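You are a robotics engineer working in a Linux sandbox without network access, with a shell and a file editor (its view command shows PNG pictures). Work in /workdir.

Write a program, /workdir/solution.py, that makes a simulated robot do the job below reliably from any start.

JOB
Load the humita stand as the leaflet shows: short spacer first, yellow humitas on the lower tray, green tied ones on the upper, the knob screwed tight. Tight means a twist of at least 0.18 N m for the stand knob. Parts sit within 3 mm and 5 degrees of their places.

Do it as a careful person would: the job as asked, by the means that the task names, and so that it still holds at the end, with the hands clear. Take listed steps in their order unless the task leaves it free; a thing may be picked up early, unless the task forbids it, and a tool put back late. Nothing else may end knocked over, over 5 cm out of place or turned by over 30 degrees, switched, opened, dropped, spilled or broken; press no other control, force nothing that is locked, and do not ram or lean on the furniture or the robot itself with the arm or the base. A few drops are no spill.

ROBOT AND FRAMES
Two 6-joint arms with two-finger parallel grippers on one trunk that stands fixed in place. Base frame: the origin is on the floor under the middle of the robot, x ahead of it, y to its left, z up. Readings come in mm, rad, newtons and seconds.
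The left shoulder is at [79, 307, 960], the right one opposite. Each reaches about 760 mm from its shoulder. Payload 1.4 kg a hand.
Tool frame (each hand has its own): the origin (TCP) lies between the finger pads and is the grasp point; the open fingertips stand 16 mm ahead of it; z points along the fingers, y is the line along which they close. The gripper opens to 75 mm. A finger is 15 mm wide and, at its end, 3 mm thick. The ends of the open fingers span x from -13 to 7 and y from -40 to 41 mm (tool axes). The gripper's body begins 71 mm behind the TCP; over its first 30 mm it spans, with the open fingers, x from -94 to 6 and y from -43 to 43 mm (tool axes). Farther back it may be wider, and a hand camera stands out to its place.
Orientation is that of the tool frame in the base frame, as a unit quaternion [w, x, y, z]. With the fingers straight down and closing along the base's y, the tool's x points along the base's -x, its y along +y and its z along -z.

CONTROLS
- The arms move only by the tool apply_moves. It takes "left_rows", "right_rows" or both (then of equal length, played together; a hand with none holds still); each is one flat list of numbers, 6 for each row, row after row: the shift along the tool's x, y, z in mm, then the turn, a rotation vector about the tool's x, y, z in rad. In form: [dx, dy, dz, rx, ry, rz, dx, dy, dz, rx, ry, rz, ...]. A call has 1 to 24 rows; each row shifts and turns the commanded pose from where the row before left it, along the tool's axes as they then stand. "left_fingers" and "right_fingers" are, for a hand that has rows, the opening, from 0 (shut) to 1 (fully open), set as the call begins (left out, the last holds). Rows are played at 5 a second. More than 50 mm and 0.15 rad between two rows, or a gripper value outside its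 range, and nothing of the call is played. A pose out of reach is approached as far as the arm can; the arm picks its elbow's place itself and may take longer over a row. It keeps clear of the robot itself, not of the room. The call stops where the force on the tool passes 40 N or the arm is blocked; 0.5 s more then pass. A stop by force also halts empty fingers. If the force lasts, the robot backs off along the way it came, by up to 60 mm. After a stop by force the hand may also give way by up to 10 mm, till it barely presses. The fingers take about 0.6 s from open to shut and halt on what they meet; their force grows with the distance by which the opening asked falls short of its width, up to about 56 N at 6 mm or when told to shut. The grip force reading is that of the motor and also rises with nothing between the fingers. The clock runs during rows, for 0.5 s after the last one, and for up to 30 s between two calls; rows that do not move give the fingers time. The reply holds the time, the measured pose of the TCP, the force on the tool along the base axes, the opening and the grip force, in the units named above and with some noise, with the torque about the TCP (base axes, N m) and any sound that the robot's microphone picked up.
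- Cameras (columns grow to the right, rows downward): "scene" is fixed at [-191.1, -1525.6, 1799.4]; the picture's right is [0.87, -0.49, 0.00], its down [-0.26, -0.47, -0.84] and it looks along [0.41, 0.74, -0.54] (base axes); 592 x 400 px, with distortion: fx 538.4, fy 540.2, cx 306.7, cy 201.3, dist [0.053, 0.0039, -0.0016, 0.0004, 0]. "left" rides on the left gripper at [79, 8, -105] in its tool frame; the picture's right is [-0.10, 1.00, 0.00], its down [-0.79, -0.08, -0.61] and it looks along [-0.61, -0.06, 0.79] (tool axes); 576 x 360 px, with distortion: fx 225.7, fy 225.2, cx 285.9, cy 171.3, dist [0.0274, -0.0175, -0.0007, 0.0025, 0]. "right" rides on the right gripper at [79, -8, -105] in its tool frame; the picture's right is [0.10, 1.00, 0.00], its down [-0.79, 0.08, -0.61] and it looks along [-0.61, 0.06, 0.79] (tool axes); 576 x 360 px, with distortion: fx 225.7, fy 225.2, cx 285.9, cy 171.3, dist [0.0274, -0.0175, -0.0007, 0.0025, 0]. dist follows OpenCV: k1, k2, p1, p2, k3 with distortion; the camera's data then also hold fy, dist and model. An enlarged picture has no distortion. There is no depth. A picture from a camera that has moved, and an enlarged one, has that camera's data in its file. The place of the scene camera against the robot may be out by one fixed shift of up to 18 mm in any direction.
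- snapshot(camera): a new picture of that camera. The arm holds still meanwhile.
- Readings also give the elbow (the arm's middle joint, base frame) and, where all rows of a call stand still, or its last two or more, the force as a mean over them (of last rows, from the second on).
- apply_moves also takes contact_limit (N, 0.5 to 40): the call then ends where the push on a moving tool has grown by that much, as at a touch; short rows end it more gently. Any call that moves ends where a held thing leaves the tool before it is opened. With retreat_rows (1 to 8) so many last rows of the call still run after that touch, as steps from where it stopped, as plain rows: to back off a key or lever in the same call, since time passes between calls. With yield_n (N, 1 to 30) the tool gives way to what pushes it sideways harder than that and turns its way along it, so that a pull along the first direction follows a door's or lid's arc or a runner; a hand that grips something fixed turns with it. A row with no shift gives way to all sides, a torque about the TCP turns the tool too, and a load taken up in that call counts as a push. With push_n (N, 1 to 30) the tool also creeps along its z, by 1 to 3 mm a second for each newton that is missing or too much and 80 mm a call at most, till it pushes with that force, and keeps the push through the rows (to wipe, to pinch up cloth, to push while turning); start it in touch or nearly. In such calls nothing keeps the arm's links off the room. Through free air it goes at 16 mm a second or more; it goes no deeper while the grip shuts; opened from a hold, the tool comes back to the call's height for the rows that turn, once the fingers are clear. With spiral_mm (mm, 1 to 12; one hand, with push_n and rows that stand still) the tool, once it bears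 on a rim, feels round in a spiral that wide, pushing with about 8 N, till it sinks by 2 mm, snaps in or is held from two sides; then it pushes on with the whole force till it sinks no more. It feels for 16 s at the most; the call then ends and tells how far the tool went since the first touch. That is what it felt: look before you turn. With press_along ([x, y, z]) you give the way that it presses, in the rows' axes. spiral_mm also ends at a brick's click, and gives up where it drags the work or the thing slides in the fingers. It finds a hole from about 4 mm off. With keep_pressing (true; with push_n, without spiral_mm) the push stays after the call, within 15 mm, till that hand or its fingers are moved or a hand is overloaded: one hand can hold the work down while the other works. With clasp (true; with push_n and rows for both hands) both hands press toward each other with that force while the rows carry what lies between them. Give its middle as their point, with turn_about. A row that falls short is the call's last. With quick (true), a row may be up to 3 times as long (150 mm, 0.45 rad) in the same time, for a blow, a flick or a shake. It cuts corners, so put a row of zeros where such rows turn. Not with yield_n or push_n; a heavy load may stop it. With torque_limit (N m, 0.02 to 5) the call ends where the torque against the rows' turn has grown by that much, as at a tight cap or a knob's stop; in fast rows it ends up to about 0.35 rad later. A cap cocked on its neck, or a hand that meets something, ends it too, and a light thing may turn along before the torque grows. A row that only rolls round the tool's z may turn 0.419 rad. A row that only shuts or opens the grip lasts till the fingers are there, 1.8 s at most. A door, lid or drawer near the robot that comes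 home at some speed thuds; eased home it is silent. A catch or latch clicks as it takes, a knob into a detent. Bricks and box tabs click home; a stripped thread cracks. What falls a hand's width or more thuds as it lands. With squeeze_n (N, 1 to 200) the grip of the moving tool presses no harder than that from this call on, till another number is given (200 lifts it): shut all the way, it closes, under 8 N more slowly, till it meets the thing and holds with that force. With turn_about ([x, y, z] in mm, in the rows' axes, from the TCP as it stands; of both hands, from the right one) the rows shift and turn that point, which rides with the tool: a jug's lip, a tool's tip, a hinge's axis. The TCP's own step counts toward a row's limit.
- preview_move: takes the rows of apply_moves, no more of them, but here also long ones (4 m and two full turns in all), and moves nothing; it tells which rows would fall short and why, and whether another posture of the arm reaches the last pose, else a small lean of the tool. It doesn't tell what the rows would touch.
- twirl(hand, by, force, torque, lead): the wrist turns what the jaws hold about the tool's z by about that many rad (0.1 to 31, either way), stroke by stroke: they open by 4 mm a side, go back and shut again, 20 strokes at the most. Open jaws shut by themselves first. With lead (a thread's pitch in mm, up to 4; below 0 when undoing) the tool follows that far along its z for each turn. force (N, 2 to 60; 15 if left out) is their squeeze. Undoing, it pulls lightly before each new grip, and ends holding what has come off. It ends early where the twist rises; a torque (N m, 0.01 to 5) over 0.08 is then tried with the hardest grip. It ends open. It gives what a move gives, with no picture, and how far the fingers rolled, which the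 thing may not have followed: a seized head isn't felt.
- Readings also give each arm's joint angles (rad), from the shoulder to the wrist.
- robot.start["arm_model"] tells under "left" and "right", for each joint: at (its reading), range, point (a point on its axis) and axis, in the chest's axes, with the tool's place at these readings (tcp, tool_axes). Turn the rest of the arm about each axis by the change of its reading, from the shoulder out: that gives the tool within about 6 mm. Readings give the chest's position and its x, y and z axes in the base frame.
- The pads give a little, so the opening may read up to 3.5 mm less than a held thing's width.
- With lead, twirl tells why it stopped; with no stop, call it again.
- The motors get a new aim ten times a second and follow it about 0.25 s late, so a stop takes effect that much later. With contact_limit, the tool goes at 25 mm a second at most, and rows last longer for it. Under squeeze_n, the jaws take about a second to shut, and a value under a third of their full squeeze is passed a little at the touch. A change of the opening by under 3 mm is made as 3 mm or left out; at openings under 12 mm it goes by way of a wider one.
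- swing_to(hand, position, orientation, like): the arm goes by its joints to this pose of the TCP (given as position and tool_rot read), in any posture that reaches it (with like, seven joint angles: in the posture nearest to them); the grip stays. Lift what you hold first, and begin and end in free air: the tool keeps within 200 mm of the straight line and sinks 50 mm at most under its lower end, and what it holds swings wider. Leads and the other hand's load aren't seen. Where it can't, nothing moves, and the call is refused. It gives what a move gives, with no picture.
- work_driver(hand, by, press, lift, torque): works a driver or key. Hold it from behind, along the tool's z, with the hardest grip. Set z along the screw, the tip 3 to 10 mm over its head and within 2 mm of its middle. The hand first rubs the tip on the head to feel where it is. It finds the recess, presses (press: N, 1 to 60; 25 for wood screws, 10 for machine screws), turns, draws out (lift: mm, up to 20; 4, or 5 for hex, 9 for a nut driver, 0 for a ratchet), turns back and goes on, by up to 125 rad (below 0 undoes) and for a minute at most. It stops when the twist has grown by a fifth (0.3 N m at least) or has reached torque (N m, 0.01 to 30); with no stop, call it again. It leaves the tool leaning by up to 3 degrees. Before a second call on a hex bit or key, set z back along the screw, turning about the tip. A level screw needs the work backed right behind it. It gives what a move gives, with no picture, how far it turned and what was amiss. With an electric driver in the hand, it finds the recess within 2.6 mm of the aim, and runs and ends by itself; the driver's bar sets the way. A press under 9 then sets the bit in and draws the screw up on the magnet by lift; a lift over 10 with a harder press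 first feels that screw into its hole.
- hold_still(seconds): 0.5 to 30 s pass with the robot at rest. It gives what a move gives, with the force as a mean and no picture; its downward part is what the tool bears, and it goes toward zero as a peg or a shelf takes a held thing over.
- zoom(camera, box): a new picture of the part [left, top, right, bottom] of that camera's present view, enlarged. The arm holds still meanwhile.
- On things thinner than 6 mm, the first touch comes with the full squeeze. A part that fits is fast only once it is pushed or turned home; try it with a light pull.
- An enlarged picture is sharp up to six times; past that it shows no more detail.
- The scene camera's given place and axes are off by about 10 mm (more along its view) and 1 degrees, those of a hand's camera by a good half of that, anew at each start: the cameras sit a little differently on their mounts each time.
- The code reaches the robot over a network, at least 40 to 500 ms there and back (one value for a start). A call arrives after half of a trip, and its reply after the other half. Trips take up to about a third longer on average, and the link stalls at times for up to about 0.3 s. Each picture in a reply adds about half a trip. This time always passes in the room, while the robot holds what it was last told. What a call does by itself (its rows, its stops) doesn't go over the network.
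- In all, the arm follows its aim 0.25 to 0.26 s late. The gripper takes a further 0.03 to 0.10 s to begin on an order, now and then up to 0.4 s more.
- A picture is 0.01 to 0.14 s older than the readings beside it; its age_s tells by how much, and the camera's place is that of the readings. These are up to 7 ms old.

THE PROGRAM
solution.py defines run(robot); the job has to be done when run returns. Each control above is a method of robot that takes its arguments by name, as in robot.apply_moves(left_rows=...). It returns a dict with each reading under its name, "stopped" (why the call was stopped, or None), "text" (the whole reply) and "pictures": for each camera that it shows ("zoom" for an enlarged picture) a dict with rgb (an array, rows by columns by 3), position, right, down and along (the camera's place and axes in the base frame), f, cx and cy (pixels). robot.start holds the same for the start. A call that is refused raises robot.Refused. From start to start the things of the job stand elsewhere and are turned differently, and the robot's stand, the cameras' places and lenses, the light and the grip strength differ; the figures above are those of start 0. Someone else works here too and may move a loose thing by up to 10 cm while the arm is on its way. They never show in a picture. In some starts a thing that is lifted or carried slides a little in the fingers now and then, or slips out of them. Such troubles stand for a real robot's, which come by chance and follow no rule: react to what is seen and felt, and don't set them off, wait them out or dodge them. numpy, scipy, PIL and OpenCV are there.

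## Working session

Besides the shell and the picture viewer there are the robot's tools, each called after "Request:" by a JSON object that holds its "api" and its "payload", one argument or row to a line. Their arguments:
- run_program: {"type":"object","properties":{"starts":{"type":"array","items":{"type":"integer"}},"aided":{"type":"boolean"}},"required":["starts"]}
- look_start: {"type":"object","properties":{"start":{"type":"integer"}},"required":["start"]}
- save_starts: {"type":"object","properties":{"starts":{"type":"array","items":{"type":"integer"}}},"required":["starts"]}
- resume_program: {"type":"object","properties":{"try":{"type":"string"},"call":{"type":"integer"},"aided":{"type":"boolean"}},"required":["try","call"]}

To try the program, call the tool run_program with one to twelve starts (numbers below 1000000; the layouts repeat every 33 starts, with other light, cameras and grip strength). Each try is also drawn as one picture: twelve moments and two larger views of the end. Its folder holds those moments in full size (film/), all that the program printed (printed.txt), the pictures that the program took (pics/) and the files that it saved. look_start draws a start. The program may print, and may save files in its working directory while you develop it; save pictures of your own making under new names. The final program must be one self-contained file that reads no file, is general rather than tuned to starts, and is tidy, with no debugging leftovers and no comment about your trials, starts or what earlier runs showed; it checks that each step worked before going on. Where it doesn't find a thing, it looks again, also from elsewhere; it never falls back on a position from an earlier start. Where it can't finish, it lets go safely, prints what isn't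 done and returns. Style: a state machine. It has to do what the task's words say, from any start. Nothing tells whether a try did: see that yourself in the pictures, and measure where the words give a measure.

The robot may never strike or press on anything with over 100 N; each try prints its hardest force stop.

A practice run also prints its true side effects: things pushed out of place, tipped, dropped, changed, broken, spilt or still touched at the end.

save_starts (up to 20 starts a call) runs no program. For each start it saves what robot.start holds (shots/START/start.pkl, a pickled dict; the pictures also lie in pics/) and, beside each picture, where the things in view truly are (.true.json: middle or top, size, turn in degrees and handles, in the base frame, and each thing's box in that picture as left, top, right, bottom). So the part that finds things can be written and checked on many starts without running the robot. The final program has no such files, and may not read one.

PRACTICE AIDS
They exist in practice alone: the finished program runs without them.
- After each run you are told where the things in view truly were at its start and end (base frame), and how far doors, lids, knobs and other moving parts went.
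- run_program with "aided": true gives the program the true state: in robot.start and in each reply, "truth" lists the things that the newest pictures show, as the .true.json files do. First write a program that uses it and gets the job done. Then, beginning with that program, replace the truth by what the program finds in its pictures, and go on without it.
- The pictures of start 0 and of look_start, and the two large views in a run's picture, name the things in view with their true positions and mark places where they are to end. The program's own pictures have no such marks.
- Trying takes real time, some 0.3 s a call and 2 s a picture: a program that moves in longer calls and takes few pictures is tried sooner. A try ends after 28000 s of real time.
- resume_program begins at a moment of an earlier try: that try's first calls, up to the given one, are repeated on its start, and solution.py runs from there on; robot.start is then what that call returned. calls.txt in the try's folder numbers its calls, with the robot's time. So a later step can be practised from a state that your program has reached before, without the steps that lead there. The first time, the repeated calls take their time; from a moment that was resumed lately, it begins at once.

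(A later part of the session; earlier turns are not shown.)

```bash
cd /workdir; cat src/p5*
```

```text
# ---------------------------------------------------------------- colours and outlines

def ramp(x, zero, one):
    return np.clip((x - zero) / (one - zero), 0, 1)


def log_colours(rgb):
    """Red and blue against green, and the green itself, as logarithms."""
    red, green, blue = np.moveaxis(np.log(cv2.GaussianBlur(rgb.astype('f4'), (0, 0), 0.7) + 4), -1, 0)
    return np.dstack([red - green, blue - green, green])


def table_colour(views):
    """Log colours of the table's teal top, which all other colours are measured against."""
    c = np.vstack([log_colours(v.rgb)[::3, ::3].reshape(-1, 3) for v in views])
    tealness = c[:, 1] - c[:, 0]
    return np.median(c[(tealness > 0.7 * np.percentile(tealness, 90)) & (c[:, 2] > 3.6)], 0)


def hand_mask(view):
    """Where the picture shows the hand itself, or something else that is known to bar the view."""
    body = np.c_[tuple(grid((-94, 8), (-47, 47), (-92, -58)))]
    hand = [apply(view.tool, p) for p in (finger_points(view.width, 1), finger_points(view.width, -1), body)]
    mask = np.zeros(view.rgb.shape[:2], 'u1')
    for points in hand + view.screens:
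        points = points[view.depth(points) > 5]
        if len(points):
            cv2.fillConvexPoly(mask, cv2.convexHull(view.project(points).astype('i4')), 1)
    return cv2.distanceTransform(1 - mask, cv2.DIST_L2, 3) < 0.024 * view.f


def layer(view, name):
    """How much each pixel looks like one material, 0 to 1; not a number where the hand is in the way."""
    if not view.layers:
        red, blue, light = np.moveaxis(log_colours(view.rgb) - view.arm.table_colour, -1, 0)
        hue = red + 0.3 * blue
        yellow = ramp(blue, -0.27, -0.43) * ramp(hue, 0.17, 0.26) * ramp(hue, 0.44, 0.37)
        green = ramp(blue, -0.17, -0.35) * ramp(hue, 0.27, 0.19)
        string = ramp(blue, -0.17, -0.28) * ramp(hue, 0.38, 0.32) * ramp(blue, -0.46, -0.38)
        wood = ramp(blue, -0.2, -0.32) * ramp(hue, 0.37, 0.44)
        plain = ramp(red + 0.5 * np.maximum(0, -0.8 - light), 0.12, 0.28)
        dark = plain * ramp(light, -0.3, -0.65) * ramp(blue, -0.35, -0.2)
        steel = plain * (1 - dark) * (1 - np.maximum(np.maximum(yellow, green), 0.6 * wood))
        layers = {'yellow humita': yellow, 'green humita': np.maximum(green, string), 'wood': wood,
                  'bare': (1 - plain) * ramp(blue, -0.3, -0.14), 'steel': steel, 'dark': dark,
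                  'black': (dark + plain * ramp(blue, -0.3, -0.15)) / 2}
        layers['covered'] = 1 - layers['bare']
        hand = hand_mask(view)
        view.layers = {key: np.where(hand, 255, image * 254 + 0.5).astype('u1') for key, image in layers.items()}
    return cv2.LUT(view.layers[name], np.r_[np.linspace(0, 1, 255), np.nan].astype('f4'))


def sample(view, image, points):
    uv = view.project(points).astype('f4')
    return cv2.remap(image, uv[..., 0], uv[..., 1], cv2.INTER_LINEAR, borderValue=np.nan)


def outline(view, cloud, count=70):
    """Points along the silhouette of a convex cloud, with outward normals across the line of sight."""
    uv = view.project(cloud)
    first = cv2.convexHull(uv.astype('f4'), returnPoints=False)[:, 0]
    second = np.roll(first, -1)
    length = norm(uv[second] - uv[first], axis=1)
    ends = np.cumsum(length)
    marks = (np.arange(count) + 0.5) / count * ends[-1]
    k = np.searchsorted(ends, marks)
    edge = cloud[second[k]] - cloud[first[k]]
    points = cloud[second[k]] - edge * ((ends[k] - marks) / length[k])[:, None]
    normals = np.cross(edge, points - view.eye)
    normals *= np.sign(((points - cloud.mean(0)) * normals).sum(1, keepdims=True))
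    return points, normals / (norm(normals, axis=1, keepdims=True) + 1e-9)


def find_edges(view, image, points, normals, reach):
    """Along each normal: where the image falls most steeply, and by how much (not a number if unseen)."""
    half = max(0.5, 1.3 * view.depth(points).mean() / view.f, reach / 8)
    along = np.arange(-reach - half, reach + half * 1.01, half / 3)
    profile = sample(view, image, points[:, None] + along[:, None] * normals[:, None])
    fall, along = profile[:, :-6] - profile[:, 6:], along[3:-3]
    seen = np.isfinite(fall[:, np.abs(along) < min(reach, 2.5) + half / 3]).all(1) & ~(profile > 0.7).all(1)
    fall = np.nan_to_num(fall)
    best = (fall * np.exp(-0.5 * (along / reach) ** 2)).argmax(1)
    share = np.maximum(fall, 0) ** 2 * (np.abs(along - along[best, None]) < 1.4 * half) + 1e-9
    return (share * along).sum(1) / share.sum(1), np.where(seen, fall[np.arange(len(best)), best], np.nan)


def fit_outline(views, parts, T, spread, reach=6.0, barriers=(), slack=0.35):
    """Move a model till its outlines lie on the pictures' edges.

    parts: (cloud in the model's frame, layer, +1 if that layer lies inside the outline, else -1).
    spread: how far the pose may be off, along and about the model's axes.
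    barriers: prisms that may stand before the model.
    Returns the pose, the share of the visible outline that an edge bears out, and the visible share."""
    start, x, spread = T, np.zeros(6), np.array(spread, float)
    for reach in np.maximum(reach * np.array([1, 0.8, 0.5, 0.3, 0.2, 0.2]), 3 * slack):
        rows, offsets, falls, doubts = [], [], [], []
        for view, (cloud, name, sign) in itertools.product(views, parts):
            points, normals = outline(view, apply(T, cloud))
            offset, fall = find_edges(view, layer(view, name), points, sign * normals, reach)
            local = normals @ T[:3, :3] * sign
            rows.append(np.c_[local, np.cross(apply(inv(T), points), local)])
            offsets.append(offset)
            falls.append(np.where(hidden(view.eye, points, barriers), np.nan, fall))
            doubts.append(np.hypot(slack, 0.002 * view.depth(points)))
        A, b, fall, doubt = (np.concatenate(v) for v in (rows, offsets, falls, doubts))
        strength, step = ramp(np.nan_to_num(fall), 0.12, 0.4), np.zeros(6)
        for width in reach * np.array([1, 0.6, 0.4, 0.3]):
            w = strength / (1 + ((b - A @ step) / np.maximum(width, 1.5 * doubt)) ** 2) ** 2 / doubt ** 2 / 6
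            step = np.linalg.solve(A.T @ (A * w[:, None]) + np.diag(spread ** -2), A.T @ (w * b) - x / spread ** 2)
        x += step
        T = start @ pose(x[:3], x[3:])
    seen = np.isfinite(fall)
    good = (strength > 0.3) & (np.abs(b - A @ step) < 2.5 * doubt)
    return T, good.sum() / max(seen.sum(), 1), seen.mean()


def slab(*levels):
    """Cloud of rounded rectangles, each given by half length, half width, corner radius and height."""
    a = deg(np.arange(0, 91, 22.5))
    return np.array([(sx * (l - r + r * np.cos(t)), sy * (w - r + r * np.sin(t)), z)
                     for l, w, r, z in levels for sx in (1, -1) for sy in (1, -1) for t in a])


# What each kind of thing shows to a camera.
HUMITA_SHAPE = slab((42.2, 13.5, 8, 0), (44.9, 17.1, 6.4, 1.5), (45, 19.9, 6.1, 4), (44.4, 22, 9, 8),
                    (43.4, 21, 5.5, 13), (40.8, 21.2, 12.6, 18), (35.8, 18.4, 13.7, 22), (16.7, 3.7, 3.7, 25))
OUTLINES = {'foot': [(ring(69.8, 9.5, 96), 'covered', 1)],
            'tray': [(ring(118, 8, 96), 'covered', 1)],
            'board': [(slab((160, 52.5, 1, 0), (160, 52.5, 1, 6)), 'wood', 1)],
            'knob': [(np.vstack([ring(17.6, 17), ring(17.6, 30), ring(15, 33)]), 'black', 1),
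                     (np.vstack([ring(10.7, 0), ring(10.7, 17)]), 'black', 1)],
            'short spacer': [(ring(12.2, 22), 'steel', 1), (ring(7.6, 22), 'steel', -1)],
            'long spacer': [(ring(12.2, 36), 'steel', 1), (ring(7.6, 36), 'steel', -1)],
            'yellow humita': [(HUMITA_SHAPE, 'yellow humita', 1)],
            'green humita': [(HUMITA_SHAPE, 'green humita', 1)]}
# Seen from above at a height: bands of distance from the footprint's edge, their layer and their weight.
LOOKS = {'foot': (9, [(-70, -4, 'covered', 1), (5, 18, 'covered', -1), (-70, -4, 'wood', -0.3)]),
         'tray': (5, [(-119, -6, 'steel', 1), (6, 24, 'steel', -0.5), (6, 24, 'covered', -0.5)]),
         'board': (6, [(-14, -2, 'wood', 1.4), (3, 14, 'wood', -1.4)]),
         'knob': (26, [(-18, -3, 'dark', 1), (8, 16, 'dark', -1)]),
         'short spacer': (22, [(-4, 0, 'steel', 1.3), (-12, -6, 'steel', -0.5), (3, 10, 'steel', -0.9)]),
         'long spacer': (36, [(-4, 0, 'steel', 1.3), (-12, -6, 'steel', -0.5), (3, 10, 'steel', -0.9)]),
         'yellow humita': (15, [(-22, -3, 'yellow humita', 1), (5, 12, 'yellow humita', -0.8)]),
         'green humita': (15, [(-22, -3, 'green humita', 1), (5, 12, 'green humita', -0.8)])}


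class TopView:
    """Several pictures merged into maps of a part of the table, or of a tray's floor."""

    def __init__(self, views, low, high, cell=2.0, floor=TABLE):
        self.views, self.cell, self.floor, self.maps, self.fits = views, cell, floor, {}, {}
        self.xs, self.ys = np.arange(low[0], high[0], cell), np.arange(low[1], high[1], cell)
        self.points = np.stack(np.meshgrid(self.xs, self.ys), -1).astype('f4')

    def map(self, name, height):
        if (name, height) not in self.maps:
            points = np.dstack([self.points, np.full(self.points.shape[:2], self.floor + height, 'f4')])
            total, weights = 0, 1e-4
            for view in self.views:
                values = sample(view, layer(view, name), points)
                weight = np.isfinite(values) * view.sharpness(points) ** 2
                total, weights = total + np.nan_to_num(values) * weight, weights + weight
            self.maps[name, height] = (total / weights).astype('f4')
        return self.maps[name, height]

    def likeness(self, kind):
        """For each cell: how much it looks like the middle of such a thing, and at which yaw."""
        if kind not in self.fits:
            (a, b, r, _), (height, bands) = SHAPES[kind][0], LOOKS[kind]
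            cells = int((np.hypot(a, b) + r + 24) / self.cell)
            offsets = np.stack(np.meshgrid(*[np.arange(-cells, cells + 1) * self.cell] * 2), -1)
            best, yaws = np.zeros((2,) + self.points.shape[:2], 'f4')
            for yaw in deg(np.arange(70, 111, 2) if kind == 'board' else np.arange(0, 180, 10) if a else [0]):
                away = side_gaps(offsets, [(0, 0, yaw, a, b, r)])
                kernels = {}
                for inner, outer, name, weight in bands:
                    band = (away >= inner) & (away <= outer)
                    kernels[name] = kernels.get(name, 0) + weight * band / band.sum()
                score = sum(cv2.filter2D(self.map(name, height), -1, kernel, borderType=cv2.BORDER_CONSTANT)
                            for name, kernel in kernels.items())
                yaws[score > best], best = yaw, np.maximum(score, best)
            self.fits[kind] = best, yaws
        return self.fits[kind]

    def candidates(self, kind, allowed, count):
        """Likely places of such a thing, the best first: (x, y, yaw, likeness)."""
        score, yaw = self.likeness(kind)
        score, places = score * allowed, []
        while len(places) < count and score.max() > 0.2:
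            at = np.unravel_index(score.argmax(), score.shape)
            places.append(tuple(map(float, (*self.points[at], yaw[at], score[at]))))
            score = score * (side_gaps(self.points, [places[-1][:3] + SHAPES[kind][0]]) > 6)
        return places

    def table_outline(self):
        """Corners of the table top, as far as it is seen."""
        bare = cv2.morphologyEx((self.map('bare', 0) > 0.8).astype('u1'), cv2.MORPH_OPEN, np.ones((7, 7)))
        _, labels, stats, _ = cv2.connectedComponentsWithStats(bare)
        largest = 1 + stats[1:, cv2.CC_STAT_AREA].argmax()
        return cv2.approxPolyDP(cv2.convexHull(self.points[labels == largest]), 5, True)[:, 0].astype(float)


def best_views(views, thing, count):
    """The pictures that show a thing most sharply."""
    points = apply(thing.pose, thing.rim(min(thing.height, 25)))[None]
    merits = [np.isfinite(sample(v, layer(v, 'bare'), points)).mean() ** 3 * v.sharpness(points).mean()
              for v in views]
    return [views[k] for k in np.argsort(merits)[::-1][:count] if merits[k] > 0.25 * max(merits)]


def measure(world, views, kind, T, reach=7.0):
    """Pose of a thing that rests on something near pose T, and how well the pictures bear it out."""
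    for reach in (reach, 3.0):
        z, tipped = world.support(kind, T)
        T = upright(*T[:2, 3], z, yaw_of(T))
        spread = [10, 10, 1.2 if tipped else 0.5, 0.15 if tipped else 0.01, 0.06 if tipped else 0.01,
                  0.3 if SHAPES[kind][0][0] else 1e-4]
        T, borne_out, visible = fit_outline(views, OUTLINES[kind], T, spread, reach, world.barriers(T))
    return T, borne_out * min(1, visible / 0.3)


def find_things(world, top, kind, count):
    """Up to count things of one kind that the world doesn't hold yet."""
    solid = [t.prisms()[0] for t in world.things if t.kind != 'board' and t.pose[2, 3] > top.floor - 3]
    allowed = side_gaps(top.points, solid + BODY_PRISMS) > 8
    if top.floor == TABLE:
        allowed &= world.inside_table(top.points) > 0
    else:
        allowed &= norm(top.points - world.top_tray().xy, axis=-1) < 112
    found = []
    for x, y, yaw, likeness in top.candidates(kind, allowed, count + 3) if count else ():
        guess = upright(x, y, top.floor, yaw)
        views = best_views(top.views, Thing(kind, guess), 4)
        if views:
            T, borne_out = measure(world, views, kind, guess)
            if borne_out > 0.45 and all(norm(T[:2, 3] - t.xy) > 20 for t, _ in found):
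                found.append((Thing(kind, T), borne_out + likeness))
    return [thing for thing, _ in sorted(found, key=lambda f: -f[1])[:count]]


# ---------------------------------------------------------------- the rod, and the spacers on it

ROD_SQUARE = 128.0


def rod_edges(eye, lowest):
    """Edges of the rod above a height that show from an eye in the foot's frame, as pairs of ends."""
    bearing = heading(eye)
    edges = [apply(spin(2, bearing), [(0, y, max(131, lowest + 2)), (0, y, 144)]) for y in (-4, 4)]
    tip, collar = ring(3, ROD_TOP, 16), apply(spin(2, bearing - np.pi / 2), ring(4, 144, 16)[1:8])
    edges += list(zip(tip, np.roll(tip, 1, 0))) + list(zip(collar, collar[1:]))
    for face in spin(2, np.arange(4) * np.pi / 2) if lowest < ROD_SQUARE else ():
        x, y, z = apply(inv(face), eye)
        lines = [[(5, 5, ROD_SQUARE), (5, 5, lowest)], [(5, 5, ROD_SQUARE), (4, 4, 130)]] if max(x, y) > 5 else []
        if 2 * x + z - ROD_SQUARE > 0.2 * norm([x, y]):
            lines += [[(5, -5, ROD_SQUARE), (5, 5, ROD_SQUARE)], [(4, -4, 130), (4, 4, 130)]]
        edges += [apply(face, line) for line in lines]
    return np.array(edges)


def spacer_edges(eye, height):
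    """Edges of a spacer that show from an eye in its frame: its flanks and both rims of its top."""
    edges = [[(0, y, 2), (0, y, height)] for y in (-12, 12)]
    for rim in (ring(12, height, 24), ring(7.5, height, 24)):
        edges += [(a, b) for a, b in zip(rim, np.roll(rim, 1, 0)) if a[0] > 0 or min(abs(a[1]), abs(b[1])) > 5]
    return apply(spin(2, heading(eye)), edges)


def match_edges(views, T, edges, yaws=np.zeros(1), reach=4.0):
    """Pose of a small model near T, trying the given changes of yaw, and how clearly its edges showed.

    edges(eye) gives the model's edges as pairs of ends, for an eye in the model's frame."""
    model = edges(apply(inv(T), views[0].eye))
    cell, half, middle = 0.125, 36.0, apply(T, (0, 0, (model[..., 2].min() + model[..., 2].max()) / 2))
    axis, span = np.arange(-half, half, cell), int(reach / cell)
    scores, planes = [], []
    for view in views:
        plane = shift(*middle - view.eye) @ view.camera
        image = view.flatten(np.log(view.rgb.astype('f4') + 10), plane, axis, axis, (np.nan,) * 3)
        dx, dy = (cv2.Sobel(cv2.GaussianBlur(image, (0, 0), 1.4), cv2.CV_32F, *order) for order in ((1, 0), (0, 1)))
        maps = []
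        for a in np.arange(12) * np.pi / 12:
            across = norm(dy * np.cos(a) - dx * np.sin(a), axis=2) - norm(dx * np.cos(a) + dy * np.sin(a), axis=2)
            maps.append(np.nan_to_num(across / (np.abs(across) + 0.3)))
        votes = np.zeros((len(yaws), 2 * span + 1, 2 * span + 1), 'f4')
        for k, F in enumerate(T @ spin(2, yaws)):
            ends = view.project(apply(F, edges(apply(inv(F), view.eye)))) - view.project(middle)
            for a, b in np.clip(ends * view.depth(middle) / view.f, reach + 1 - half, half - reach - 1):
                count = int(norm(b - a) / 0.6) + 1
                edge = maps[int(round(heading(b - a) / np.pi * 12)) % 12]
                for x, y in np.round((a + np.outer(np.arange(count) + 0.5, b - a) / count + half) / cell).astype(int):
                    votes[k] += (edge[y - span:y + span + 1, x - span:x + span + 1] - 0.1) * norm(b - a) / count
        scores.append(votes)
        planes.append(plane)
    total = sum(votes.max((1, 2)) for votes in scores)
    best = total.argmax()
    rows, offsets = [UP / 0.4, (0.1, 0, 0), (0, 0.1, 0)], [0, 0, 0]
    for votes, plane, view in zip(scores, planes, views):
        y, x = np.unravel_index(votes[best].argmax(), votes[best].shape)
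        ray = (middle - view.eye) / view.depth(middle)
        for k, offset in enumerate(((x - span) * cell, (y - span) * cell)):
            rows.append((plane[:3, k] - plane[:3, 2] * (ray @ plane[:3, k])) / 0.3)
            offsets.append(offset / 0.3)
    near = np.maximum(total - 0.9 * total[best], 0) * (np.abs(wrap(yaws - yaws[best], np.pi / 2)) < deg(8)) + 1e-9
    yaw = yaws[best] + np.average(wrap(yaws - yaws[best], np.pi / 2), weights=near)
    move = np.linalg.lstsq(np.array(rows), offsets, rcond=None)[0]
    return shift(*move) @ T @ spin(2, yaw), total[best] / len(views) / norm(np.diff(model, axis=1), axis=2).sum()
```

```bash
cd /workdir; cat src/p6*
```

```text
# ---------------------------------------------------------------- planning

PINCH = np.array([-1.0, 0.0, 9.0])      # the middle of the fingertips' pads
# Width between the fingers, height of their lowest corner, squeeze, weight, preferred tilt.
Grip = collections.namedtuple('Grip', 'width corner squeeze weight tilt')
GRIPS = {'foot': Grip(10, 96, 60, 9.5, 40), 'tray': Grip(27, 9, 60, 3.1, 42),
         'short spacer': Grip(24, 5, 30, 0.4, 42), 'long spacer': Grip(24, 13, 30, 0.6, 25),
         'knob': Grip(35, 15, 30, 0.3, 25),
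         'yellow humita': Grip(44, 7.5, 4.5, 0.8, 10), 'green humita': Grip(44, 7.5, 4.5, 0.8, 10)}
# The leaflet's order, with the height at which each part sits on the stand.
STEPS = [('short spacer', 14.0), ('tray', 36.0), ('yellow humita', 36.0 + TRAY_FLOOR), ('long spacer', 66.0),
         ('tray', 102.0), ('green humita', 102.0 + TRAY_FLOOR), ('knob', 132.0)]
THREAD_PITCH, THREAD_LENGTH = 1.25, 7.5
KNOB_FACE = deg(36)     # from one flat of the knob's head to the next
NEVER = 1000.0
TRAYS_APART = 252.0     # from here on, one tray can pass another
Transfer = collections.namedtuple('Transfer', 'cost arm thing grasp target')


def level(T):
    return upright(T[0, 3], T[1, 3], T[2, 3], yaw_of(T))


def turns(kind):
    """The turns about the vertical that leave such a thing looking the same."""
    count = 2 if kind in HUMITAS else 4 if kind in ('foot', 'tray') else 24
    return spin(2, np.arange(count) * 2 * np.pi / count)


def lean(grasp):
    """How far the fingers lean from the vertical of the thing that they hold."""
    return np.arctan2(-grasp[..., 2, 0], -grasp[..., 2, 2])


def lane(a, b, radius):
    """The prism that a disc sweeps on its way between two places."""
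    return (*(a + b) / 2, heading(b - a), norm(b - a) / 2, 0, radius, 0)


def over_rod(seat):
    """The pose at which a part that is to sit here waits above the rod's tip."""
    return shift(z=TABLE + ROD_TOP + 7 - seat[..., 2, 3]) @ seat


def release_pose(kind, seat, grasp):
    """How far a part can be lowered on the rod before the rod's tip nears the hand's body."""
    tilt = lean(grasp)
    free = (64 - 5 * np.abs(np.sin(tilt))) / np.maximum(np.cos(tilt), 0.1)
    pinch = grasp[..., 2, :3] @ PINCH + grasp[..., 2, 3]
    return shift(z=np.maximum(0, TABLE + ROD_TOP - free - pinch - seat[..., 2, 3])) @ seat


def reach_cost(arm, T):
    """How awkward tool poses are for an arm."""
    q = arm.cal.joints(T)
    room = np.delete(np.minimum(q - Q_MIN, Q_MAX - q), 2, -1).min(-1)
    elbow, body = q[..., 2], body_gap(arm.side, q)
    return (np.maximum(0, 1.0 - elbow) ** 2 * 4 + np.maximum(0, Q_MIN[2] + 0.05 - elbow) * 25
            + np.maximum(0, 0.2 - room) ** 2 * 15 + 0.15 * q[..., 4] ** 2 + 0.05 * q[..., 5] ** 2
            + np.maximum(0, 25 - body) ** 2 / 200
            + NEVER * ((room < 0.02) | (elbow < 0.38) | (elbow > Q_MAX[2] - 0.1) | (body < 8)))


def crowding_cost(world, arm, T, opening):
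    """How near the arm comes to other things, at these tool poses and on its way down to them."""
    spheres = arm_spheres(arm.side, T, opening)
    flat = [TABLE_PRISM] + [t.prisms()[0] for t in world.of('board', 'tray', 'foot')]
    tall = [p for p in world.prisms() if p not in flat + BODY_PRISMS]
    fingers = 10 * len(FINGER)
    tips, rest = sphere_gap(spheres[..., :fingers, :], flat), sphere_gap(spheres[..., fingers:, :], flat)
    others = np.minimum(sphere_gap(spheres, tall), rest)
    return np.maximum(0, 14 - others) ** 2 / 60 + NEVER * ((others < 3) | (tips < 0.5))


def openings(kind):
    """Openings for taking a thing: the usual one and a close one."""
    return GRIPS[kind].width + 20, GRIPS[kind].width + 9


def grasp_of(kind, azimuth, tilt):
    """The tool's pose in a thing's frame, with the fingers' lowest corner at the height that suits the thing."""
    height = GRIPS[kind].corner + 7 * np.cos(tilt) + np.where(tilt > 0, 8, -12) * np.sin(tilt)
    return shift(z=height) @ pointing(azimuth, tilt) @ shift(*-PINCH)


def grasps(world, arm, thing):
    """The grasps by which an arm can take a thing from where it is, with their costs."""
    grip, frame = GRIPS[thing.kind], level(thing.pose)
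    count = 2 if thing.kind in HUMITAS else 24
    azimuth, tilt, extra = grid(np.arange(count) * 2 * np.pi / count,
                                deg(np.arange(-20, 71 if thing.kind == 'foot' else 61, 5)), [0, 3.5])
    options = shift(z=extra) @ grasp_of(thing.kind, azimuth, tilt)
    cost = reach_cost(arm, frame @ options) + ((tilt - deg(grip.tilt)) / deg(35)) ** 2 * 0.5 + 0.15 * extra
    if thing.kind == 'foot':
        cost += 0.8 * np.abs(wrap(azimuth, np.pi / 2))
    options, cost = options[cost < NEVER], cost[cost < NEVER]
    if len(cost):
        others = world.changed([thing])
        wide, close = (crowding_cost(others, arm, frame @ options, opening) for opening in openings(thing.kind))
        cost += np.minimum(wide, close + 0.7)
    return options[cost < NEVER], cost[cost < NEVER]


def best_placing(world, arm, thing, options, cost, targets, on_rod=False):
    """The cheapest of these grasps together with one of the target poses, or None."""
    targets = (np.reshape(targets, (-1, 1, 4, 4)) @ turns(thing.kind)).reshape(-1, 4, 4)
    which, where = grid(np.arange(len(options)), np.arange(len(targets)))
    toward = (targets[where, :3, :3] @ options[which, :3, 1:2])[..., 0]
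    ahead = np.cross(targets[where, :3, 3] - shoulder(arm.side), toward)[:, 2] > -150
    which, where = which[ahead], where[ahead]
    if not len(which):
        return None
    low = high = targets[where]
    if on_rod:
        low, high = release_pose(thing.kind, low, options[which]), over_rod(low)
    else:
        high = shift(z=15) @ low
    cost = cost[which] + np.maximum(reach_cost(arm, low @ options[which]), reach_cost(arm, high @ options[which]))
    order = np.argsort(cost)[:150]
    order = order[cost[order] < NEVER]
    if not len(order):
        return None
    stack = [t for t in world.of('foot', 'tray', *SPACERS) if on_rod and norm(t.xy - targets[0, :2, 3]) < 10]
    cost = cost[order] + crowding_cost(world.changed([thing] + stack), arm,
                                       shift(z=4) @ low[order] @ options[which[order]], openings(thing.kind)[1])
    best = order[cost.argmin()]
    return Transfer(cost.min(), arm, thing, options[which[best]], targets[where[best]]) if cost.min() < NEVER else None


def widest_turn(world, arm, centre, grasp):
    """The longest clockwise turn that an arm can give the knob with this grasp, as its first and last yaw."""
    yaws = deg(np.arange(360, -360, -4.0))
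    poses = centre @ spin(2, yaws) @ grasp
    q = arm.cal.joints(poses)
    room = np.delete(np.minimum(q - Q_MIN, Q_MAX - q), 2, -1).min(-1)
    good = ((room > 0.1) & (q[:, 2] > 0.7) & (body_gap(arm.side, q) > 20)
            & (world.clearance(arm, poses, 56, without=world.of('knob', 'foot')) > 8))
    run = max((list(run) for ok, run in itertools.groupby(range(len(yaws)), good.__getitem__) if ok),
              key=len, default=[len(yaws) // 2])
    return yaws[run[0]], yaws[run[-1]]


def knob_strokes(world, arms, centre):
    """The arm and grasp that turn the knob best, the yaw at which a stroke begins, and how far it goes."""
    options = []
    for arm, tilt in itertools.product(arms, np.arange(5, 51, 5)):
        grasp = grasp_of('knob', 0.0, deg(tilt))
        first, last = widest_turn(world, arm, centre, grasp)
        stroke = min(4, (first - last + 0.01) // KNOB_FACE) * KNOB_FACE
        merit = stroke + 0.1 * min(first - last - stroke, 0.7) - 0.006 * abs(tilt - GRIPS['knob'].tilt)
        options.append((merit, arm, grasp, (first + last + stroke) / 2, stroke))
    best = max(options, key=lambda option: option[0])
    if not best[-1]:
        raise Trouble('no arm can turn the knob')
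    return best[1:]


def cheapest(transfers):
    return min(filter(None, transfers), key=lambda t: t.cost, default=None)


def direct(world, arms, thing, targets, on_rod=False):
    """The best way to bring a thing to one of the targets in one go, or None."""
    return cheapest(best_placing(world, arm, thing, *grasps(world, arm, thing), targets, on_rod) for arm in arms)


def free_places(world, thing, keep_out):
    """Poses at which a thing could be put down, with the room round each."""
    yaws = deg(np.arange(0, 180, 15)) if thing.kind in HUMITAS else [0.0]
    x, y, yaw = grid(np.arange(200, world.back, 15.0), np.arange(-660, 661, 15.0), yaws)
    near = np.hypot(x - 60, np.abs(y) - 300)
    keep = (near > 230) & (near < 640) & (world.inside_table(np.c_[x, y]) > 30)
    places = upright(x[keep], y[keep], TABLE, yaw[keep])
    rim = apply(places, thing.rim()[::2])
    solid = [p for t in world.things if t is not thing and t.kind != 'board' for p in t.prisms()[:1]]
    room = np.minimum(side_gaps(rim, solid + keep_out).min(1), world.inside_table(rim).min(1) + 5)
    room = np.minimum(room, side_gaps(places[:, :2, 3], solid + keep_out))
    boards = side_gaps(rim, [b.prisms()[0] for b in world.of('board')] + BODY_PRISMS)
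    on_board = boards.max(1) < (2 if thing.kind in HUMITAS else -5)
    places[on_board, 2, 3] += 6
    good = (room > 14) & (on_board | (boards.min(1) > 7))
    return places[good], room[good]


def set_aside(world, arms, thing, keep_out, onward):
    """The best way to put a thing down elsewhere; onward(thing) is the cost of going on from there."""
    places, room = free_places(world, thing, keep_out)
    holds = {arm: grasps(world, arm, thing) for arm in arms}
    found = []
    for first, second in itertools.product([arm for arm in arms if len(holds[arm][1])], arms):
        guess = np.maximum(0, 35 - room) / 15 + norm(places[:, :2, 3] - thing.xy, axis=1) / 500
        for arm in (first, second):
            way = places[:, :2, 3] - shoulder(arm.side)[:2]
            askew = wrap(yaw_of(places) - heading(way), np.pi) * (thing.kind in HUMITAS)
            guess += np.maximum(0, norm(way, axis=1) + 70 * askew ** 2 - 480) ** 2 / 6000 + 0.2 * askew ** 2
        for _ in range(6):
            if not len(guess) or guess.min() > 12:
                break
            k = guess.argmin()
            transfer = best_placing(world, first, thing, *holds[first], places[k])
            if transfer:
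                cost = transfer.cost + max(0, 35 - room[k]) / 15 + norm(places[k, :2, 3] - thing.xy) / 500
                found.append(transfer._replace(cost=cost + onward(Thing(thing.kind, transfer.target))))
            guess[norm(places[:, :2, 3] - places[k, :2, 3], axis=1) < 40] = NEVER
    best = cheapest(found)
    return best if best and best.cost < NEVER else None


DETOUR = 3.0        # what one more transfer is worth


class Plan:
    """Chooses each next transfer for a stand that is to be loaded at a given spot."""

    def __init__(self, world, arms, spot):
        self.world, self.arms, self.spot = world, arms, spot

    def step(self):
        """The index of the leaflet's step that is due; one past the last when all parts are on."""
        needed = collections.Counter()
        for k, (kind, _) in enumerate(STEPS):
            needed[kind] += 4 if kind in HUMITAS else 1
            if sum(t.fitted for t in self.world.of(kind)) < needed[kind]:
                return k
        return len(STEPS)

    def due(self):
        """The kind of part that is to go on next, or None."""
        return STEPS[self.step()][0] if self.step() < len(STEPS) else None

    def targets(self, kind):
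        """The free places on the stand for the next thing of this kind."""
        trays = sorted((t for t in self.world.of('tray') if t.fitted), key=lambda t: t.pose[2, 3])
        height = [z for k, z in STEPS if k == kind][len(trays) if kind == 'tray' else 0]
        if kind not in HUMITAS:
            return np.array([self.spot @ shift(z=height)])
        tier = HUMITAS.index(kind)
        tray = level(trays[tier].pose) if tier < len(trays) else self.spot @ shift(z=height - TRAY_FLOOR)
        return np.array([T for T in tray @ POCKETS
                         if all(norm(t.xy - T[:2, 3]) > 30 for t in self.world.of(kind) if t.fitted)])

    def world_for(self, kind):
        """The world with as much of the stand as will be there when such a thing is due."""
        stand = [Thing('foot', self.spot)]
        if kind not in ('short spacer', 'tray'):
            stand.append(Thing('tray', self.spot @ shift(z=116 if kind in ('green humita', 'knob') else 52)))
        return self.world.changed(self.world.on_stand(), stand)

    def keep_out(self, kind):
        """Where such a thing may not lie: at the stand's spot, and on the foot's way there."""
        return [(*self.spot[:2, 3], 0, 0, 0, 85 if kind == 'short spacer' else 125, 0)] + [
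            lane(foot.xy, self.spot[:2, 3], 80) for foot in self.world.loose('foot')]

    def onward(self, thing, source):
        """The cost of taking a thing from its place to the stand, when its turn has come."""
        holds = [(arm, *grasps(self.world_for(thing.kind).changed([source]), arm, thing)) for arm in self.arms]
        costs = []
        for target in self.targets(thing.kind):
            transfer = cheapest(best_placing(World(back=self.world.back), arm, thing, options, cost, target,
                                             thing.kind not in HUMITAS) for arm, options, cost in holds)
            costs.append(transfer.cost if transfer else NEVER)
        if any(len(cost) for _, _, cost in holds) and min(costs) >= NEVER:
            return 3 * DETOUR
        return min(costs)

    def aside(self, thing, keep_out=()):
        return set_aside(self.world, self.arms, thing, self.keep_out(thing.kind) + list(keep_out),
                         lambda moved: self.onward(moved, thing))

    def in_the_way(self):
        """Things that lie where the stand will be, or that could not be taken once it is there."""
        found = []
        for thing in self.world.loose(*SMALL):
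            if side_gaps(apply(thing.pose, thing.rim()), self.keep_out(thing.kind)).min() < 5:
                found.append(thing)
            else:
                alone = self.world_for(thing.kind).changed(self.world.loose(*SMALL))
                now = self.world.changed(self.world.loose(*SMALL))
                later, sooner = (min(grasps(w, arm, thing)[1].min(initial=NEVER) for arm in self.arms)
                                 for w in (alone, now))
                if later > sooner + 2 * DETOUR:
                    found.append(thing)
        return found

    def within_reach(self, thing, without=()):
        return any(len(grasps(self.world.changed(without), arm, thing)[1]) for arm in self.arms)

    def unblock(self, things):
        """Set aside a neighbour that keeps the hand from one of these things."""
        for thing in things:
            neighbours = [t for t in self.world.loose(*SMALL) if t is not thing and norm(t.xy - thing.xy) < 260]
            if self.within_reach(thing) or not self.within_reach(thing, neighbours):
                continue
            for group in itertools.chain(*(itertools.combinations(neighbours, count) for count in (1, 2))):
                if self.within_reach(thing, group):
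                    transfer = cheapest(self.aside(t, [(*thing.xy, 0, 0, 0, 200, 0)]) for t in group)
                    if transfer:
                        return transfer
        raise Trouble('no way to move the ' + things[0].kind)

    def bring(self, things, targets):
        """The next transfer that brings one of these things to a target, and whether it gets there."""
        kind = things[0].kind
        on_rod = kind not in HUMITAS
        best = cheapest(direct(self.world, self.arms, t, targets, on_rod) for t in things)
        if best and best.cost < 2 * DETOUR:
            return best, True

        def onward(thing, source):
            transfer = direct(self.world.changed([source]), self.arms, thing, targets, on_rod)
            return transfer.cost if transfer else NEVER

        relay = cheapest(set_aside(self.world, self.arms, t, self.keep_out(kind), lambda moved: onward(moved, t))
                         for t in things)
        if best and (not relay or best.cost < relay.cost + DETOUR):
            return best, True
        return relay or self.unblock(things), False

    def placing_foot(self):
        """The next transfer toward having the foot at its spot, and whether it is that last one."""
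        things = sorted(self.in_the_way(), key=lambda t: t.xy[0])
        if things:
            return next(filter(None, map(self.aside, things)), None) or self.unblock(things), False
        foot, = self.world.of('foot')
        transfer = direct(self.world, self.arms, foot, self.spot)
        return (transfer, True) if transfer else (self.unblock([foot]), False)

    def loading(self):
        """The next transfer toward the leaflet's step that is due, and whether it ends on the stand."""
        kind = self.due()
        targets, things = self.targets(kind), self.world.loose(kind)
        for thing in self.world.loose(*SMALL):
            if not thing.on_table and thing.kind == kind:
                return self.bring([thing], targets[norm(targets[:, :2, 3] - thing.xy, axis=1).argmin()])
            if not thing.on_table:
                return self.aside(thing) or self.unblock([thing]), False
        if not things:
            raise Trouble('cannot find the ' + kind)
        away = [min(norm(T[:3, 3] - shoulder(arm.side)) for arm in self.arms) for T in targets]
        beneath = [t for t in things if kind == 'tray' and norm(t.xy - self.spot[:2, 3]) < TRAYS_APART]
        return self.bring(beneath or things, targets[np.argmax(away)])


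def rehearse(world, arms, spot, limit):
    """The cost of the whole job with the stand at this spot, as far as it stays under a limit."""
    world = World([copy.copy(t) for t in world.things], world.back, world.corners)
    plan, total = Plan(world, arms, spot), 0.0
    if not world.loose('foot'):
        world.move_stand(spot)
    try:
        while total < limit and plan.due():
            transfer, arrives = plan.placing_foot() if world.loose('foot') else plan.loading()
            transfer.thing.pose, transfer.thing.fitted = transfer.target, arrives
            total += transfer.cost + DETOUR
    except Trouble:
        pass
    return NEVER - plan.step() if plan.due() else total


def stand_spots(world, arms):
    """Spots for the stand, the most promising first."""
    x, y = grid(np.arange(250, world.back, 8.0), np.arange(-640, 641, 8.0))
    xy = np.c_[x, y]
    away = np.array([norm(xy - shoulder(arm.side)[:2], axis=1) for arm in arms])
    trays = np.sort(np.array([norm(xy - t.xy, axis=1) for t in world.of('tray')]), 0)
    good = (world.inside_table(xy) > 80) & (trays[0] > 205) & (trays[1] > 255) & (away.min(0) < 600)
    xy, away = xy[good], away[:, good]
    ways = np.linspace(xy, world.of('foot')[0].xy, 12, endpoint=False)
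    good = side_gaps(ways, [t.prisms()[0] for t in world.of('board', 'tray')]).min(0) > 78
    xy, away, ways = xy[good], away[:, good], ways[:, good]
    guess = (np.maximum(0, away.min(0) - 440) ** 2 + np.maximum(0, 400 - away.min(0)) ** 2) / 900
    for thing in world.of(*SMALL, 'tray'):
        far = np.array([norm(thing.xy - shoulder(arm.side)[:2]) for arm in arms])[:, None]
        limits = (580, 540) if thing.kind in HUMITAS else (700, 630)
        relayed = ((far > limits[0]) | (away > limits[1])).all(0)
        apart = side_gaps(ways, thing.prisms()[:1])
        blocking = ((apart[0] < 130) | (apart.min(0) < 85)) & (thing.kind != 'tray')
        guess += (relayed | blocking) * DETOUR * (4 if thing.kind == 'tray' else 1.5)
    while len(guess) and guess.min() < NEVER:
        k = guess.argmin()
        bearings = np.array([heading(xy[k] - shoulder(arm.side)[:2]) for arm in arms])
        share = np.exp(-np.maximum(0, away[:, k] - away[:, k].min()) / 60)
        yield upright(*xy[k], TABLE, np.angle((share * np.exp(4j * bearings)).sum()) / 4 + np.pi / 4)
        guess[norm(xy - xy[k], axis=1) < 45] = NEVER


def choose_spot(world, arms):
    best, least = None, NEVER + 1
    for count, spot in enumerate(itertools.islice(stand_spots(world, arms), 12)):
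        if count > 3 and least < NEVER / 2:
            break
        cost = rehearse(world, arms, spot, min(least, 130))
        if cost < least:
            best, least = spot, cost
    if best is None:
        raise Trouble('no room for the stand')
    return best
```

```bash
cd /workdir; cat src/p7*
```

```text
# ---------------------------------------------------------------- two arms at one table

def rest_joints(side):
    return np.array([0.7 * SIGN[side], -0.15, 1.85, 1.2, 0, 0])


class Cell:
    """The arms and the world that they share; one arm works while the other rests out of its way."""

    def __init__(self, robot):
        self.robot, self.world = robot, World()
        self.arms = [Arm(robot, 'right'), Arm(robot, 'left')]
        self.active = None

    def spread_arms(self):
        for arm in self.arms:
            arm.follow([rest_joints(arm.side)], opening=8)

    def park(self):
        if self.active:
            arm = self.active
            self.travel(arm, arm.cal.tool(rest_joints(arm.side)))
            self.active = None

    def travel(self, arm, T, wait=0, opening=None, margin=16.0):
        """Move a hand to a pose through free air."""
        if self.active is not arm:
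            self.park()
            self.active = arm
        if opening is not None and opening > arm.opening:
            arm.opening = opening
        for _ in range(3):
            why = arm.follow(self.world.route(arm, T, margin), 130 if arm.held else 220, wait, opening=opening)
            arm.check_hold()
            if not why:
                return
            if 'out of reach' not in why:
                break
        raise Trouble('the %s arm was stopped on its way: %s' % (arm.side, why))

    def nearest_arm(self, point):
        return min(self.arms, key=lambda arm: norm(point - shoulder(arm.side)) - 60 * (arm is self.active))


# ---------------------------------------------------------------- finding and measuring things

COUNTS = {'board': 2, 'tray': 2, 'foot': 1, 'yellow humita': 4, 'green humita': 4, 'knob': 1, 'long spacer': 1,
          'short spacer': 1}
TABLE_REGION = (150, -780), (960, 780)
HALF_PICTURES = ([0, 0, 320, 200], [256, 0, 576, 200])
# Hand poses for pictures of the whole table: x, y (outward), z, azimuth (outward) and tilt in degrees.
OVERVIEW = [(300, 430, 1000, 10, 3), (430, 410, 1010, 5, 22), (440, 140, 1010, -15, 22), (300, 130, 1000, -15, 3)]
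SECOND_OVERVIEW = [(260, 520, 975, -20, 0), (470, 500, 975, -20, 28), (510, 270, 975, 35, 28),
                   (480, 80, 975, -50, 30), (260, 260, 965, 0, -5)]


class Eyes:
    """Everything that is done with the hands' cameras."""

    def __init__(self, cell):
        self.cell, self.world = cell, cell.world
        self.calibrator = Calibrator(cell.arms)

    def overview(self, arm, x, y, z, azimuth, tilt):
        s = SIGN[arm.side]
        self.cell.travel(arm, shift(x, y * s, z) @ pointing(deg(azimuth * s), deg(tilt)), wait=3, opening=8)
        views = [View(arm.robot.zoom(camera=arm.side, box=box)['pictures']['zoom'], arm) for box in HALF_PICTURES]
        if len(arm.samples) < 2 * len(OVERVIEW):
            arm.samples += views
            arm.table_colour = table_colour(arm.samples)
        return views

    def sight_tray(self, arm, guess):
        """Add a picture of a tray on the table to the calibration."""
        calibrator = self.calibrator
        known = calibrator.count(arm)
        away = [norm(T[:2, 3] - guess[:2, 3]) for T, _ in calibrator.markers]
        marker = int(np.argmin(away)) if min(away, default=NEVER) < 200 else None
        if marker is not None:
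            guess = upright(*guess[:3, 3], yaw_of(calibrator.markers[marker][0]))
        view = photograph(arm, apply(guess, ring(160 if known < 3 else 135)))
        for pitch in [0] if known else deg([0, -3.5, 3.5, -7, 7]):
            T, count = find_tray(view, view.pitched(guess, pitch), span=60 if known < 3 else 24)
            if T is not None:
                calibrator.add(view, calibrator.add_marker(T, True) if marker is None else marker, T, count)
                calibrator.solve()
                return

    def calibrate_roughly(self, places):
        """Look over the table, and use each tray that shows on the way to calibrate the arms."""
        views = []
        for arm in self.cell.arms:
            for place in places:
                views += self.overview(arm, *place)
                top = TopView(views[-2:], *TABLE_REGION, 4.0)
                near = (norm(top.points - views[-1].eye[:2], axis=-1) < 590) & (top.points[..., 0] > 430)
                for x, y, _, likeness in top.candidates('tray', near, 2):
                    if likeness > (0.6 if self.calibrator.count(arm) else 0.38):
                        self.sight_tray(arm, upright(x, y, TABLE))
        return views

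    def sighting_poses(self, arm, count):
        """Postures, as unlike as can be, from which a tray shows well; each with that tray's pose."""
        trays = np.array([T for T, _ in self.calibrator.markers] + [t.pose for t in self.world.of('tray')])
        trays = trays[[k for k, T in enumerate(trays) if not (norm(trays[:k, :2, 3] - T[:2, 3], axis=1) < 200).any()]]
        r, bearing, z, azimuth, tilt = grid(
            np.arange(300, 620, 50), deg(np.arange(-45, 61, 15)) * -SIGN[arm.side],
            (830, 900, 980) if self.world.of('foot') else (950, 1000), deg(np.arange(-90, 91, 30)),
            deg([-10, 10, 28, 45]))
        x, y, _ = shoulder(arm.side)
        poses = shift(x + r * np.cos(bearing), y + r * np.sin(bearing), z) @ pointing(bearing + azimuth, tilt)
        cameras = poses @ arm.cal.mount
        p = apply(inv(cameras), trays[:, :3, 3])
        far, u, v = norm(p, axis=2), p[..., 0] / p[..., 2], p[..., 1] / p[..., 2]
        shows = ((p[..., 2] > 0) & (abs(u) < 0.8) & (v > -0.55) & (v < 0.3 * abs(u) - 0.05) & (far > 170)
                 & (far < 560) & ((cameras[:, 2, 3, None] - TABLE) / far > 0.48))
        good = np.nonzero(shows.any(1) & (joint_room(arm.cal.joints(poses)) > 0.12))[0]
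        good = good[self.world.clearance(arm, poses[good], 10) > 45]
        if not len(good):
            return []
        poses, which = poses[good], np.where(shows, far, np.inf).argmin(1)[good]
        q = arm.cal.joints(poses)
        features = np.c_[q * (1.5, 1.5, 1.2, 1, 1, 0.7), which]
        picks = [norm(features - features.mean(0), axis=1).argmin()]
        while len(picks) < count:
            picks.append(norm(features[:, None] - features[picks], axis=2).min(1).argmax())
        order = [picks.pop(0)]
        while picks:
            order.append(picks.pop(norm(q[picks] - q[order[-1]], axis=1).argmin()))
        return [(poses[k], trays[which[k]]) for k in order]

    def calibrate(self):
        """Find how the arms truly stand, from many pictures of the trays. True if they agree."""
        calibrator = self.calibrator
        views = self.calibrate_roughly(SECOND_OVERVIEW if self.cell.active else OVERVIEW)
        if not calibrator.markers:
            return False
        self.take_stock(views)
        for arm in self.cell.arms[::-1]:
            for T, tray in self.sighting_poses(arm, 10):
                self.cell.travel(arm, T, wait=3, opening=8, margin=30)
                self.sight_tray(arm, tray)
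        return min(map(calibrator.count, self.cell.arms)) >= 5 and np.median(np.abs(calibrator.solve())) < 2

    def follow_stand(self, views):
        """Find the stand roughly, in case someone has moved it; then blank it out of the pictures."""
        world, (foot,) = self.world, self.world.of('foot')
        widest = world.top_tray() or foot
        top = TopView(views, widest.xy - 280, widest.xy + 280, floor=widest.pose[2, 3])
        for x, y, _, likeness in top.candidates(widest.kind, norm(top.points - widest.xy, axis=-1) < 130, 1):
            if likeness > 0.4 and norm((x, y) - widest.xy) > 10:
                world.move_stand(shift(*(x, y) - widest.xy) @ foot.pose)
        if widest is not foot:
            parts = [t.hull(4) for t in world.on_stand() if t is not foot] + [apply(foot.pose, ring(8, ROD_TOP))]
            for view in views:
                view.screens, view.layers = [np.vstack(parts)], {}

    def take_stock(self, views):
        """Find, in pictures of the whole table, all things that lie on it."""
        world, begun = self.world, self.world.begun
        for view in views:
            view.screens, view.layers = [], {}
            view.update()
        world.things = [t for t in world.things if begun and (t.fitted or t.kind in ('board', 'foot'))]
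        top = TopView(views, *TABLE_REGION)
        if begun:
            self.follow_stand(views)
        else:
            world.corners = top.table_outline()
        for kind, count in COUNTS.items():
            world.things += find_things(world, top, kind, count - len(world.of(kind)))
        if not begun:
            world.back = max([t.xy[0] + SHAPES[t.kind][0][2] for t in world.things] + [520])

    def missing(self):
        return [kind for kind, count in COUNTS.items() if len(self.world.of(kind)) < count]

    def survey(self):
        """Look over the whole table, and once more from other places if something is missing."""
        views = []
        for places in (OVERVIEW, SECOND_OVERVIEW):
            for arm in sorted(self.cell.arms, key=lambda arm: arm is not self.cell.active):
                for place in places:
                    views += self.overview(arm, *place)
            self.take_stock(views)
            if not self.missing():
                break

    def face(self, arm, point, distance, steep, turn=0.0, without=(), spread=15.0, opening=None):
        """Bring the camera to where it sees a point well."""
        T, cost = self.world.viewpoint(arm, point, distance, deg(steep), deg(turn), without, spread)
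        if cost > 100:
            raise Trouble('no place from which to look')
        self.cell.travel(arm, T, wait=3, opening=opening)

    def remeasure(self, arm, thing, reach=7.0):
        """A thing's pose by a picture from where the hand is, or None if it doesn't show where it should."""
        view = photograph(arm, thing.hull(16))
        if thing.kind == 'tray':
            T, _ = find_tray(view, thing.pose, span=24, least=30)
            return T if T is None else upright(*T[:2, 3], thing.pose[2, 3], yaw_of(T))
        T, borne_out = measure(self.world, [view], thing.kind, thing.pose, reach)
        return T if borne_out > 0.5 else None

    def locate(self, arm, thing, opening=None):
        """Measure a loose thing from near by."""
        for turn in (0, 35):
            self.face(arm, apply(thing.pose, (0, 0, 12)), 250 if thing.kind in ('tray', 'foot') else 200, 58, turn,
                      [thing], 48 if thing.kind in HUMITAS else 20, opening)
            if not thing.on_table:
                self.sight_top_tray(arm)
            T = self.remeasure(arm, thing)
            if T is not None:
                thing.pose = T
                return
        raise Trouble('the %s is not where it was' % thing.kind)

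    def locate_rod(self, arm, whole_turn=False):
        """Measure the rod's top from two sides, and with it the stand."""
        world = self.world
        foot, = world.of('foot')
        covered = max([108] + [t.pose[2, 3] + t.height - TABLE for t in world.on_stand() if t.kind == 'tray'])
        yaws = deg([0] if covered > 125 else np.arange(-45, 45, 1.5) if whole_turn else np.arange(-9, 9.1))
        for turns, reach in (((-35, 35), 4), ((55, -10), 8)):
            views = []
            for turn in turns:
                self.face(arm, apply(foot.pose, (0, 0, 134)), 160, 35, turn, world.on_stand(), 8)
                views.append(photograph(arm, apply(foot.pose, np.vstack([ring(14, 104), ring(14, 152)]))))
            T, clarity = match_edges(views, foot.pose, lambda eye: rod_edges(eye, covered), yaws, reach)
            if clarity > 0.27:
                world.move_stand(upright(*T[:2, 3], TABLE, yaw_of(T)))
                return
        raise Trouble('the rod is not where it was')

    def sight_top_tray(self, arm):
        """Measure the stand's top tray from where the hand is. Returns the picture if the tray showed in it."""
        tray = self.world.top_tray()
        view = photograph(arm, tray.hull(5))
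        for span in (12, 30):
            T, _ = find_tray(view, tray.pose, span, least=25)
            if T is not None:
                self.world.move_top_tray(T)
                return view
        return None

    def views_of_top_tray(self, arm, point, distance, steep, spread=15.0):
        """Pictures that show the top tray, taken one by one on the way round a point of the stand."""
        for turn in (0, -35, 35):
            self.face(arm, point, distance, steep, turn, self.world.of(*HUMITAS, 'knob', 'tray'), spread)
            view = self.sight_top_tray(arm)
            if view:
                yield view

    def locate_stand(self, arm):
        """Measure the stand, whichever way it is turned."""
        (foot,), tray = self.world.of('foot'), self.world.top_tray()
        if not tray:
            self.locate(arm, foot)
            self.locate_rod(arm, whole_turn=True)
        elif not any(self.views_of_top_tray(arm, apply(tray.pose, (0, 0, 10)), 260, 62)):
            raise Trouble('the stand is not where it was')
        elif abs(wrap(yaw_of(tray.pose) - yaw_of(foot.pose), np.pi / 2)) > deg(8):
            foot.pose = upright(*foot.xy, TABLE, yaw_of(tray.pose))

    def search_top_tray(self):
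        """Look on the stand's top tray for things that are not on the table."""
        world, tray = self.world, self.world.top_tray()
        middle = apply(tray.pose, TRAY_FLOOR * UP)
        views = list(self.views_of_top_tray(self.cell.nearest_arm(middle), middle, 260, 65))
        top = TopView(views, tray.xy - 150, tray.xy + 150, floor=tray.pose[2, 3] + TRAY_FLOOR)
        for kind in HUMITAS + ('knob',) if views else ():
            world.things += find_things(world, top, kind, COUNTS[kind] - len(world.of(kind)))

    def is_seated(self, arm, thing):
        """Whether a spacer, a tray or the knob shows on the rod at the pose that it is thought to have."""
        if thing.kind in SPACERS:
            return self.spacer_shows(arm, thing)
        if thing.kind == 'knob':
            return self.knob_gap(arm) < THREAD_LENGTH + 4
        height = thing.pose[2, 3]
        seen = any(self.views_of_top_tray(arm, apply(thing.pose, (0, 0, 10)), 240, 55))
        return seen and abs(thing.pose[2, 3] - height) < 6

    def offset_in_pocket(self, arm, humita, pocket):
        """How far a humita on the top tray is from a pocket's middle: along, across and in yaw."""
        for _ in self.views_of_top_tray(arm, apply(humita.pose, (0, 0, 12)), 220, 62, 52):
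            T = self.remeasure(arm, humita, 5.0)
            if T is not None:
                humita.pose = T
                offset = inv(self.world.top_tray().pose @ pocket) @ T
                return np.r_[offset[:2, 3], wrap(yaw_of(offset), np.pi)]
        raise Trouble('the %s does not show on the tray' % humita.kind)

    def spacer_shows(self, arm, spacer):
        """Whether a spacer shows at its seat on the rod."""
        for turn in (0, -35, 35):
            self.face(arm, apply(spacer.pose, (0, 0, spacer.height)), 180, 40, turn, self.world.on_stand(), 10)
            view = photograph(arm, spacer.hull(16))
            if match_edges([view], spacer.pose, lambda eye: spacer_edges(eye, spacer.height))[1] > 0.09:
                return True
        return False

    def knob_gap(self, arm):
        """How far the knob stands above the top tray's hub; endless if it does not show there."""
        knob, tray = self.world.of('knob')[0], self.world.top_tray()
        for _ in self.views_of_top_tray(arm, apply(knob.pose, (0, 0, 5)), 210, 38):
            hub = upright(*apply(tray.pose, (0, 0, tray.height / 2))[:2], tray.pose[2, 3] + tray.height)
            T, borne_out, _ = fit_outline([photograph(arm, knob.hull(14))], OUTLINES['knob'], hub @ shift(z=4),
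                                          [0.5, 0.5, 6, 0.02, 0.02, 1e-4], 7.0)
            if borne_out > 0.45:
                knob.pose = upright(*hub[:2, 3], T[2, 3])
                return T[2, 3] - hub[2, 3]
        return np.inf

    def inspect(self, arm):
        """Measure how the held thing sits in the hand."""
        thing = arm.held
        guess = arm.tool @ inv(thing.grasp)
        view = photograph(arm, thing.hull(10, guess))
        guess = view.tool @ inv(thing.grasp)
        if thing.kind == 'tray':
            T, _ = find_tray(view, guess, least=25)
        elif thing.kind in HUMITAS:
            T, borne_out, _ = fit_outline([view], OUTLINES[thing.kind], guess, [3, 1, 2, 0.02, 0.05, 0.02], 5.0)
            T = T if borne_out > 0.45 else None
        else:
            T = None
        if T is not None:
            thing.grasp = inv(T) @ view.tool
```

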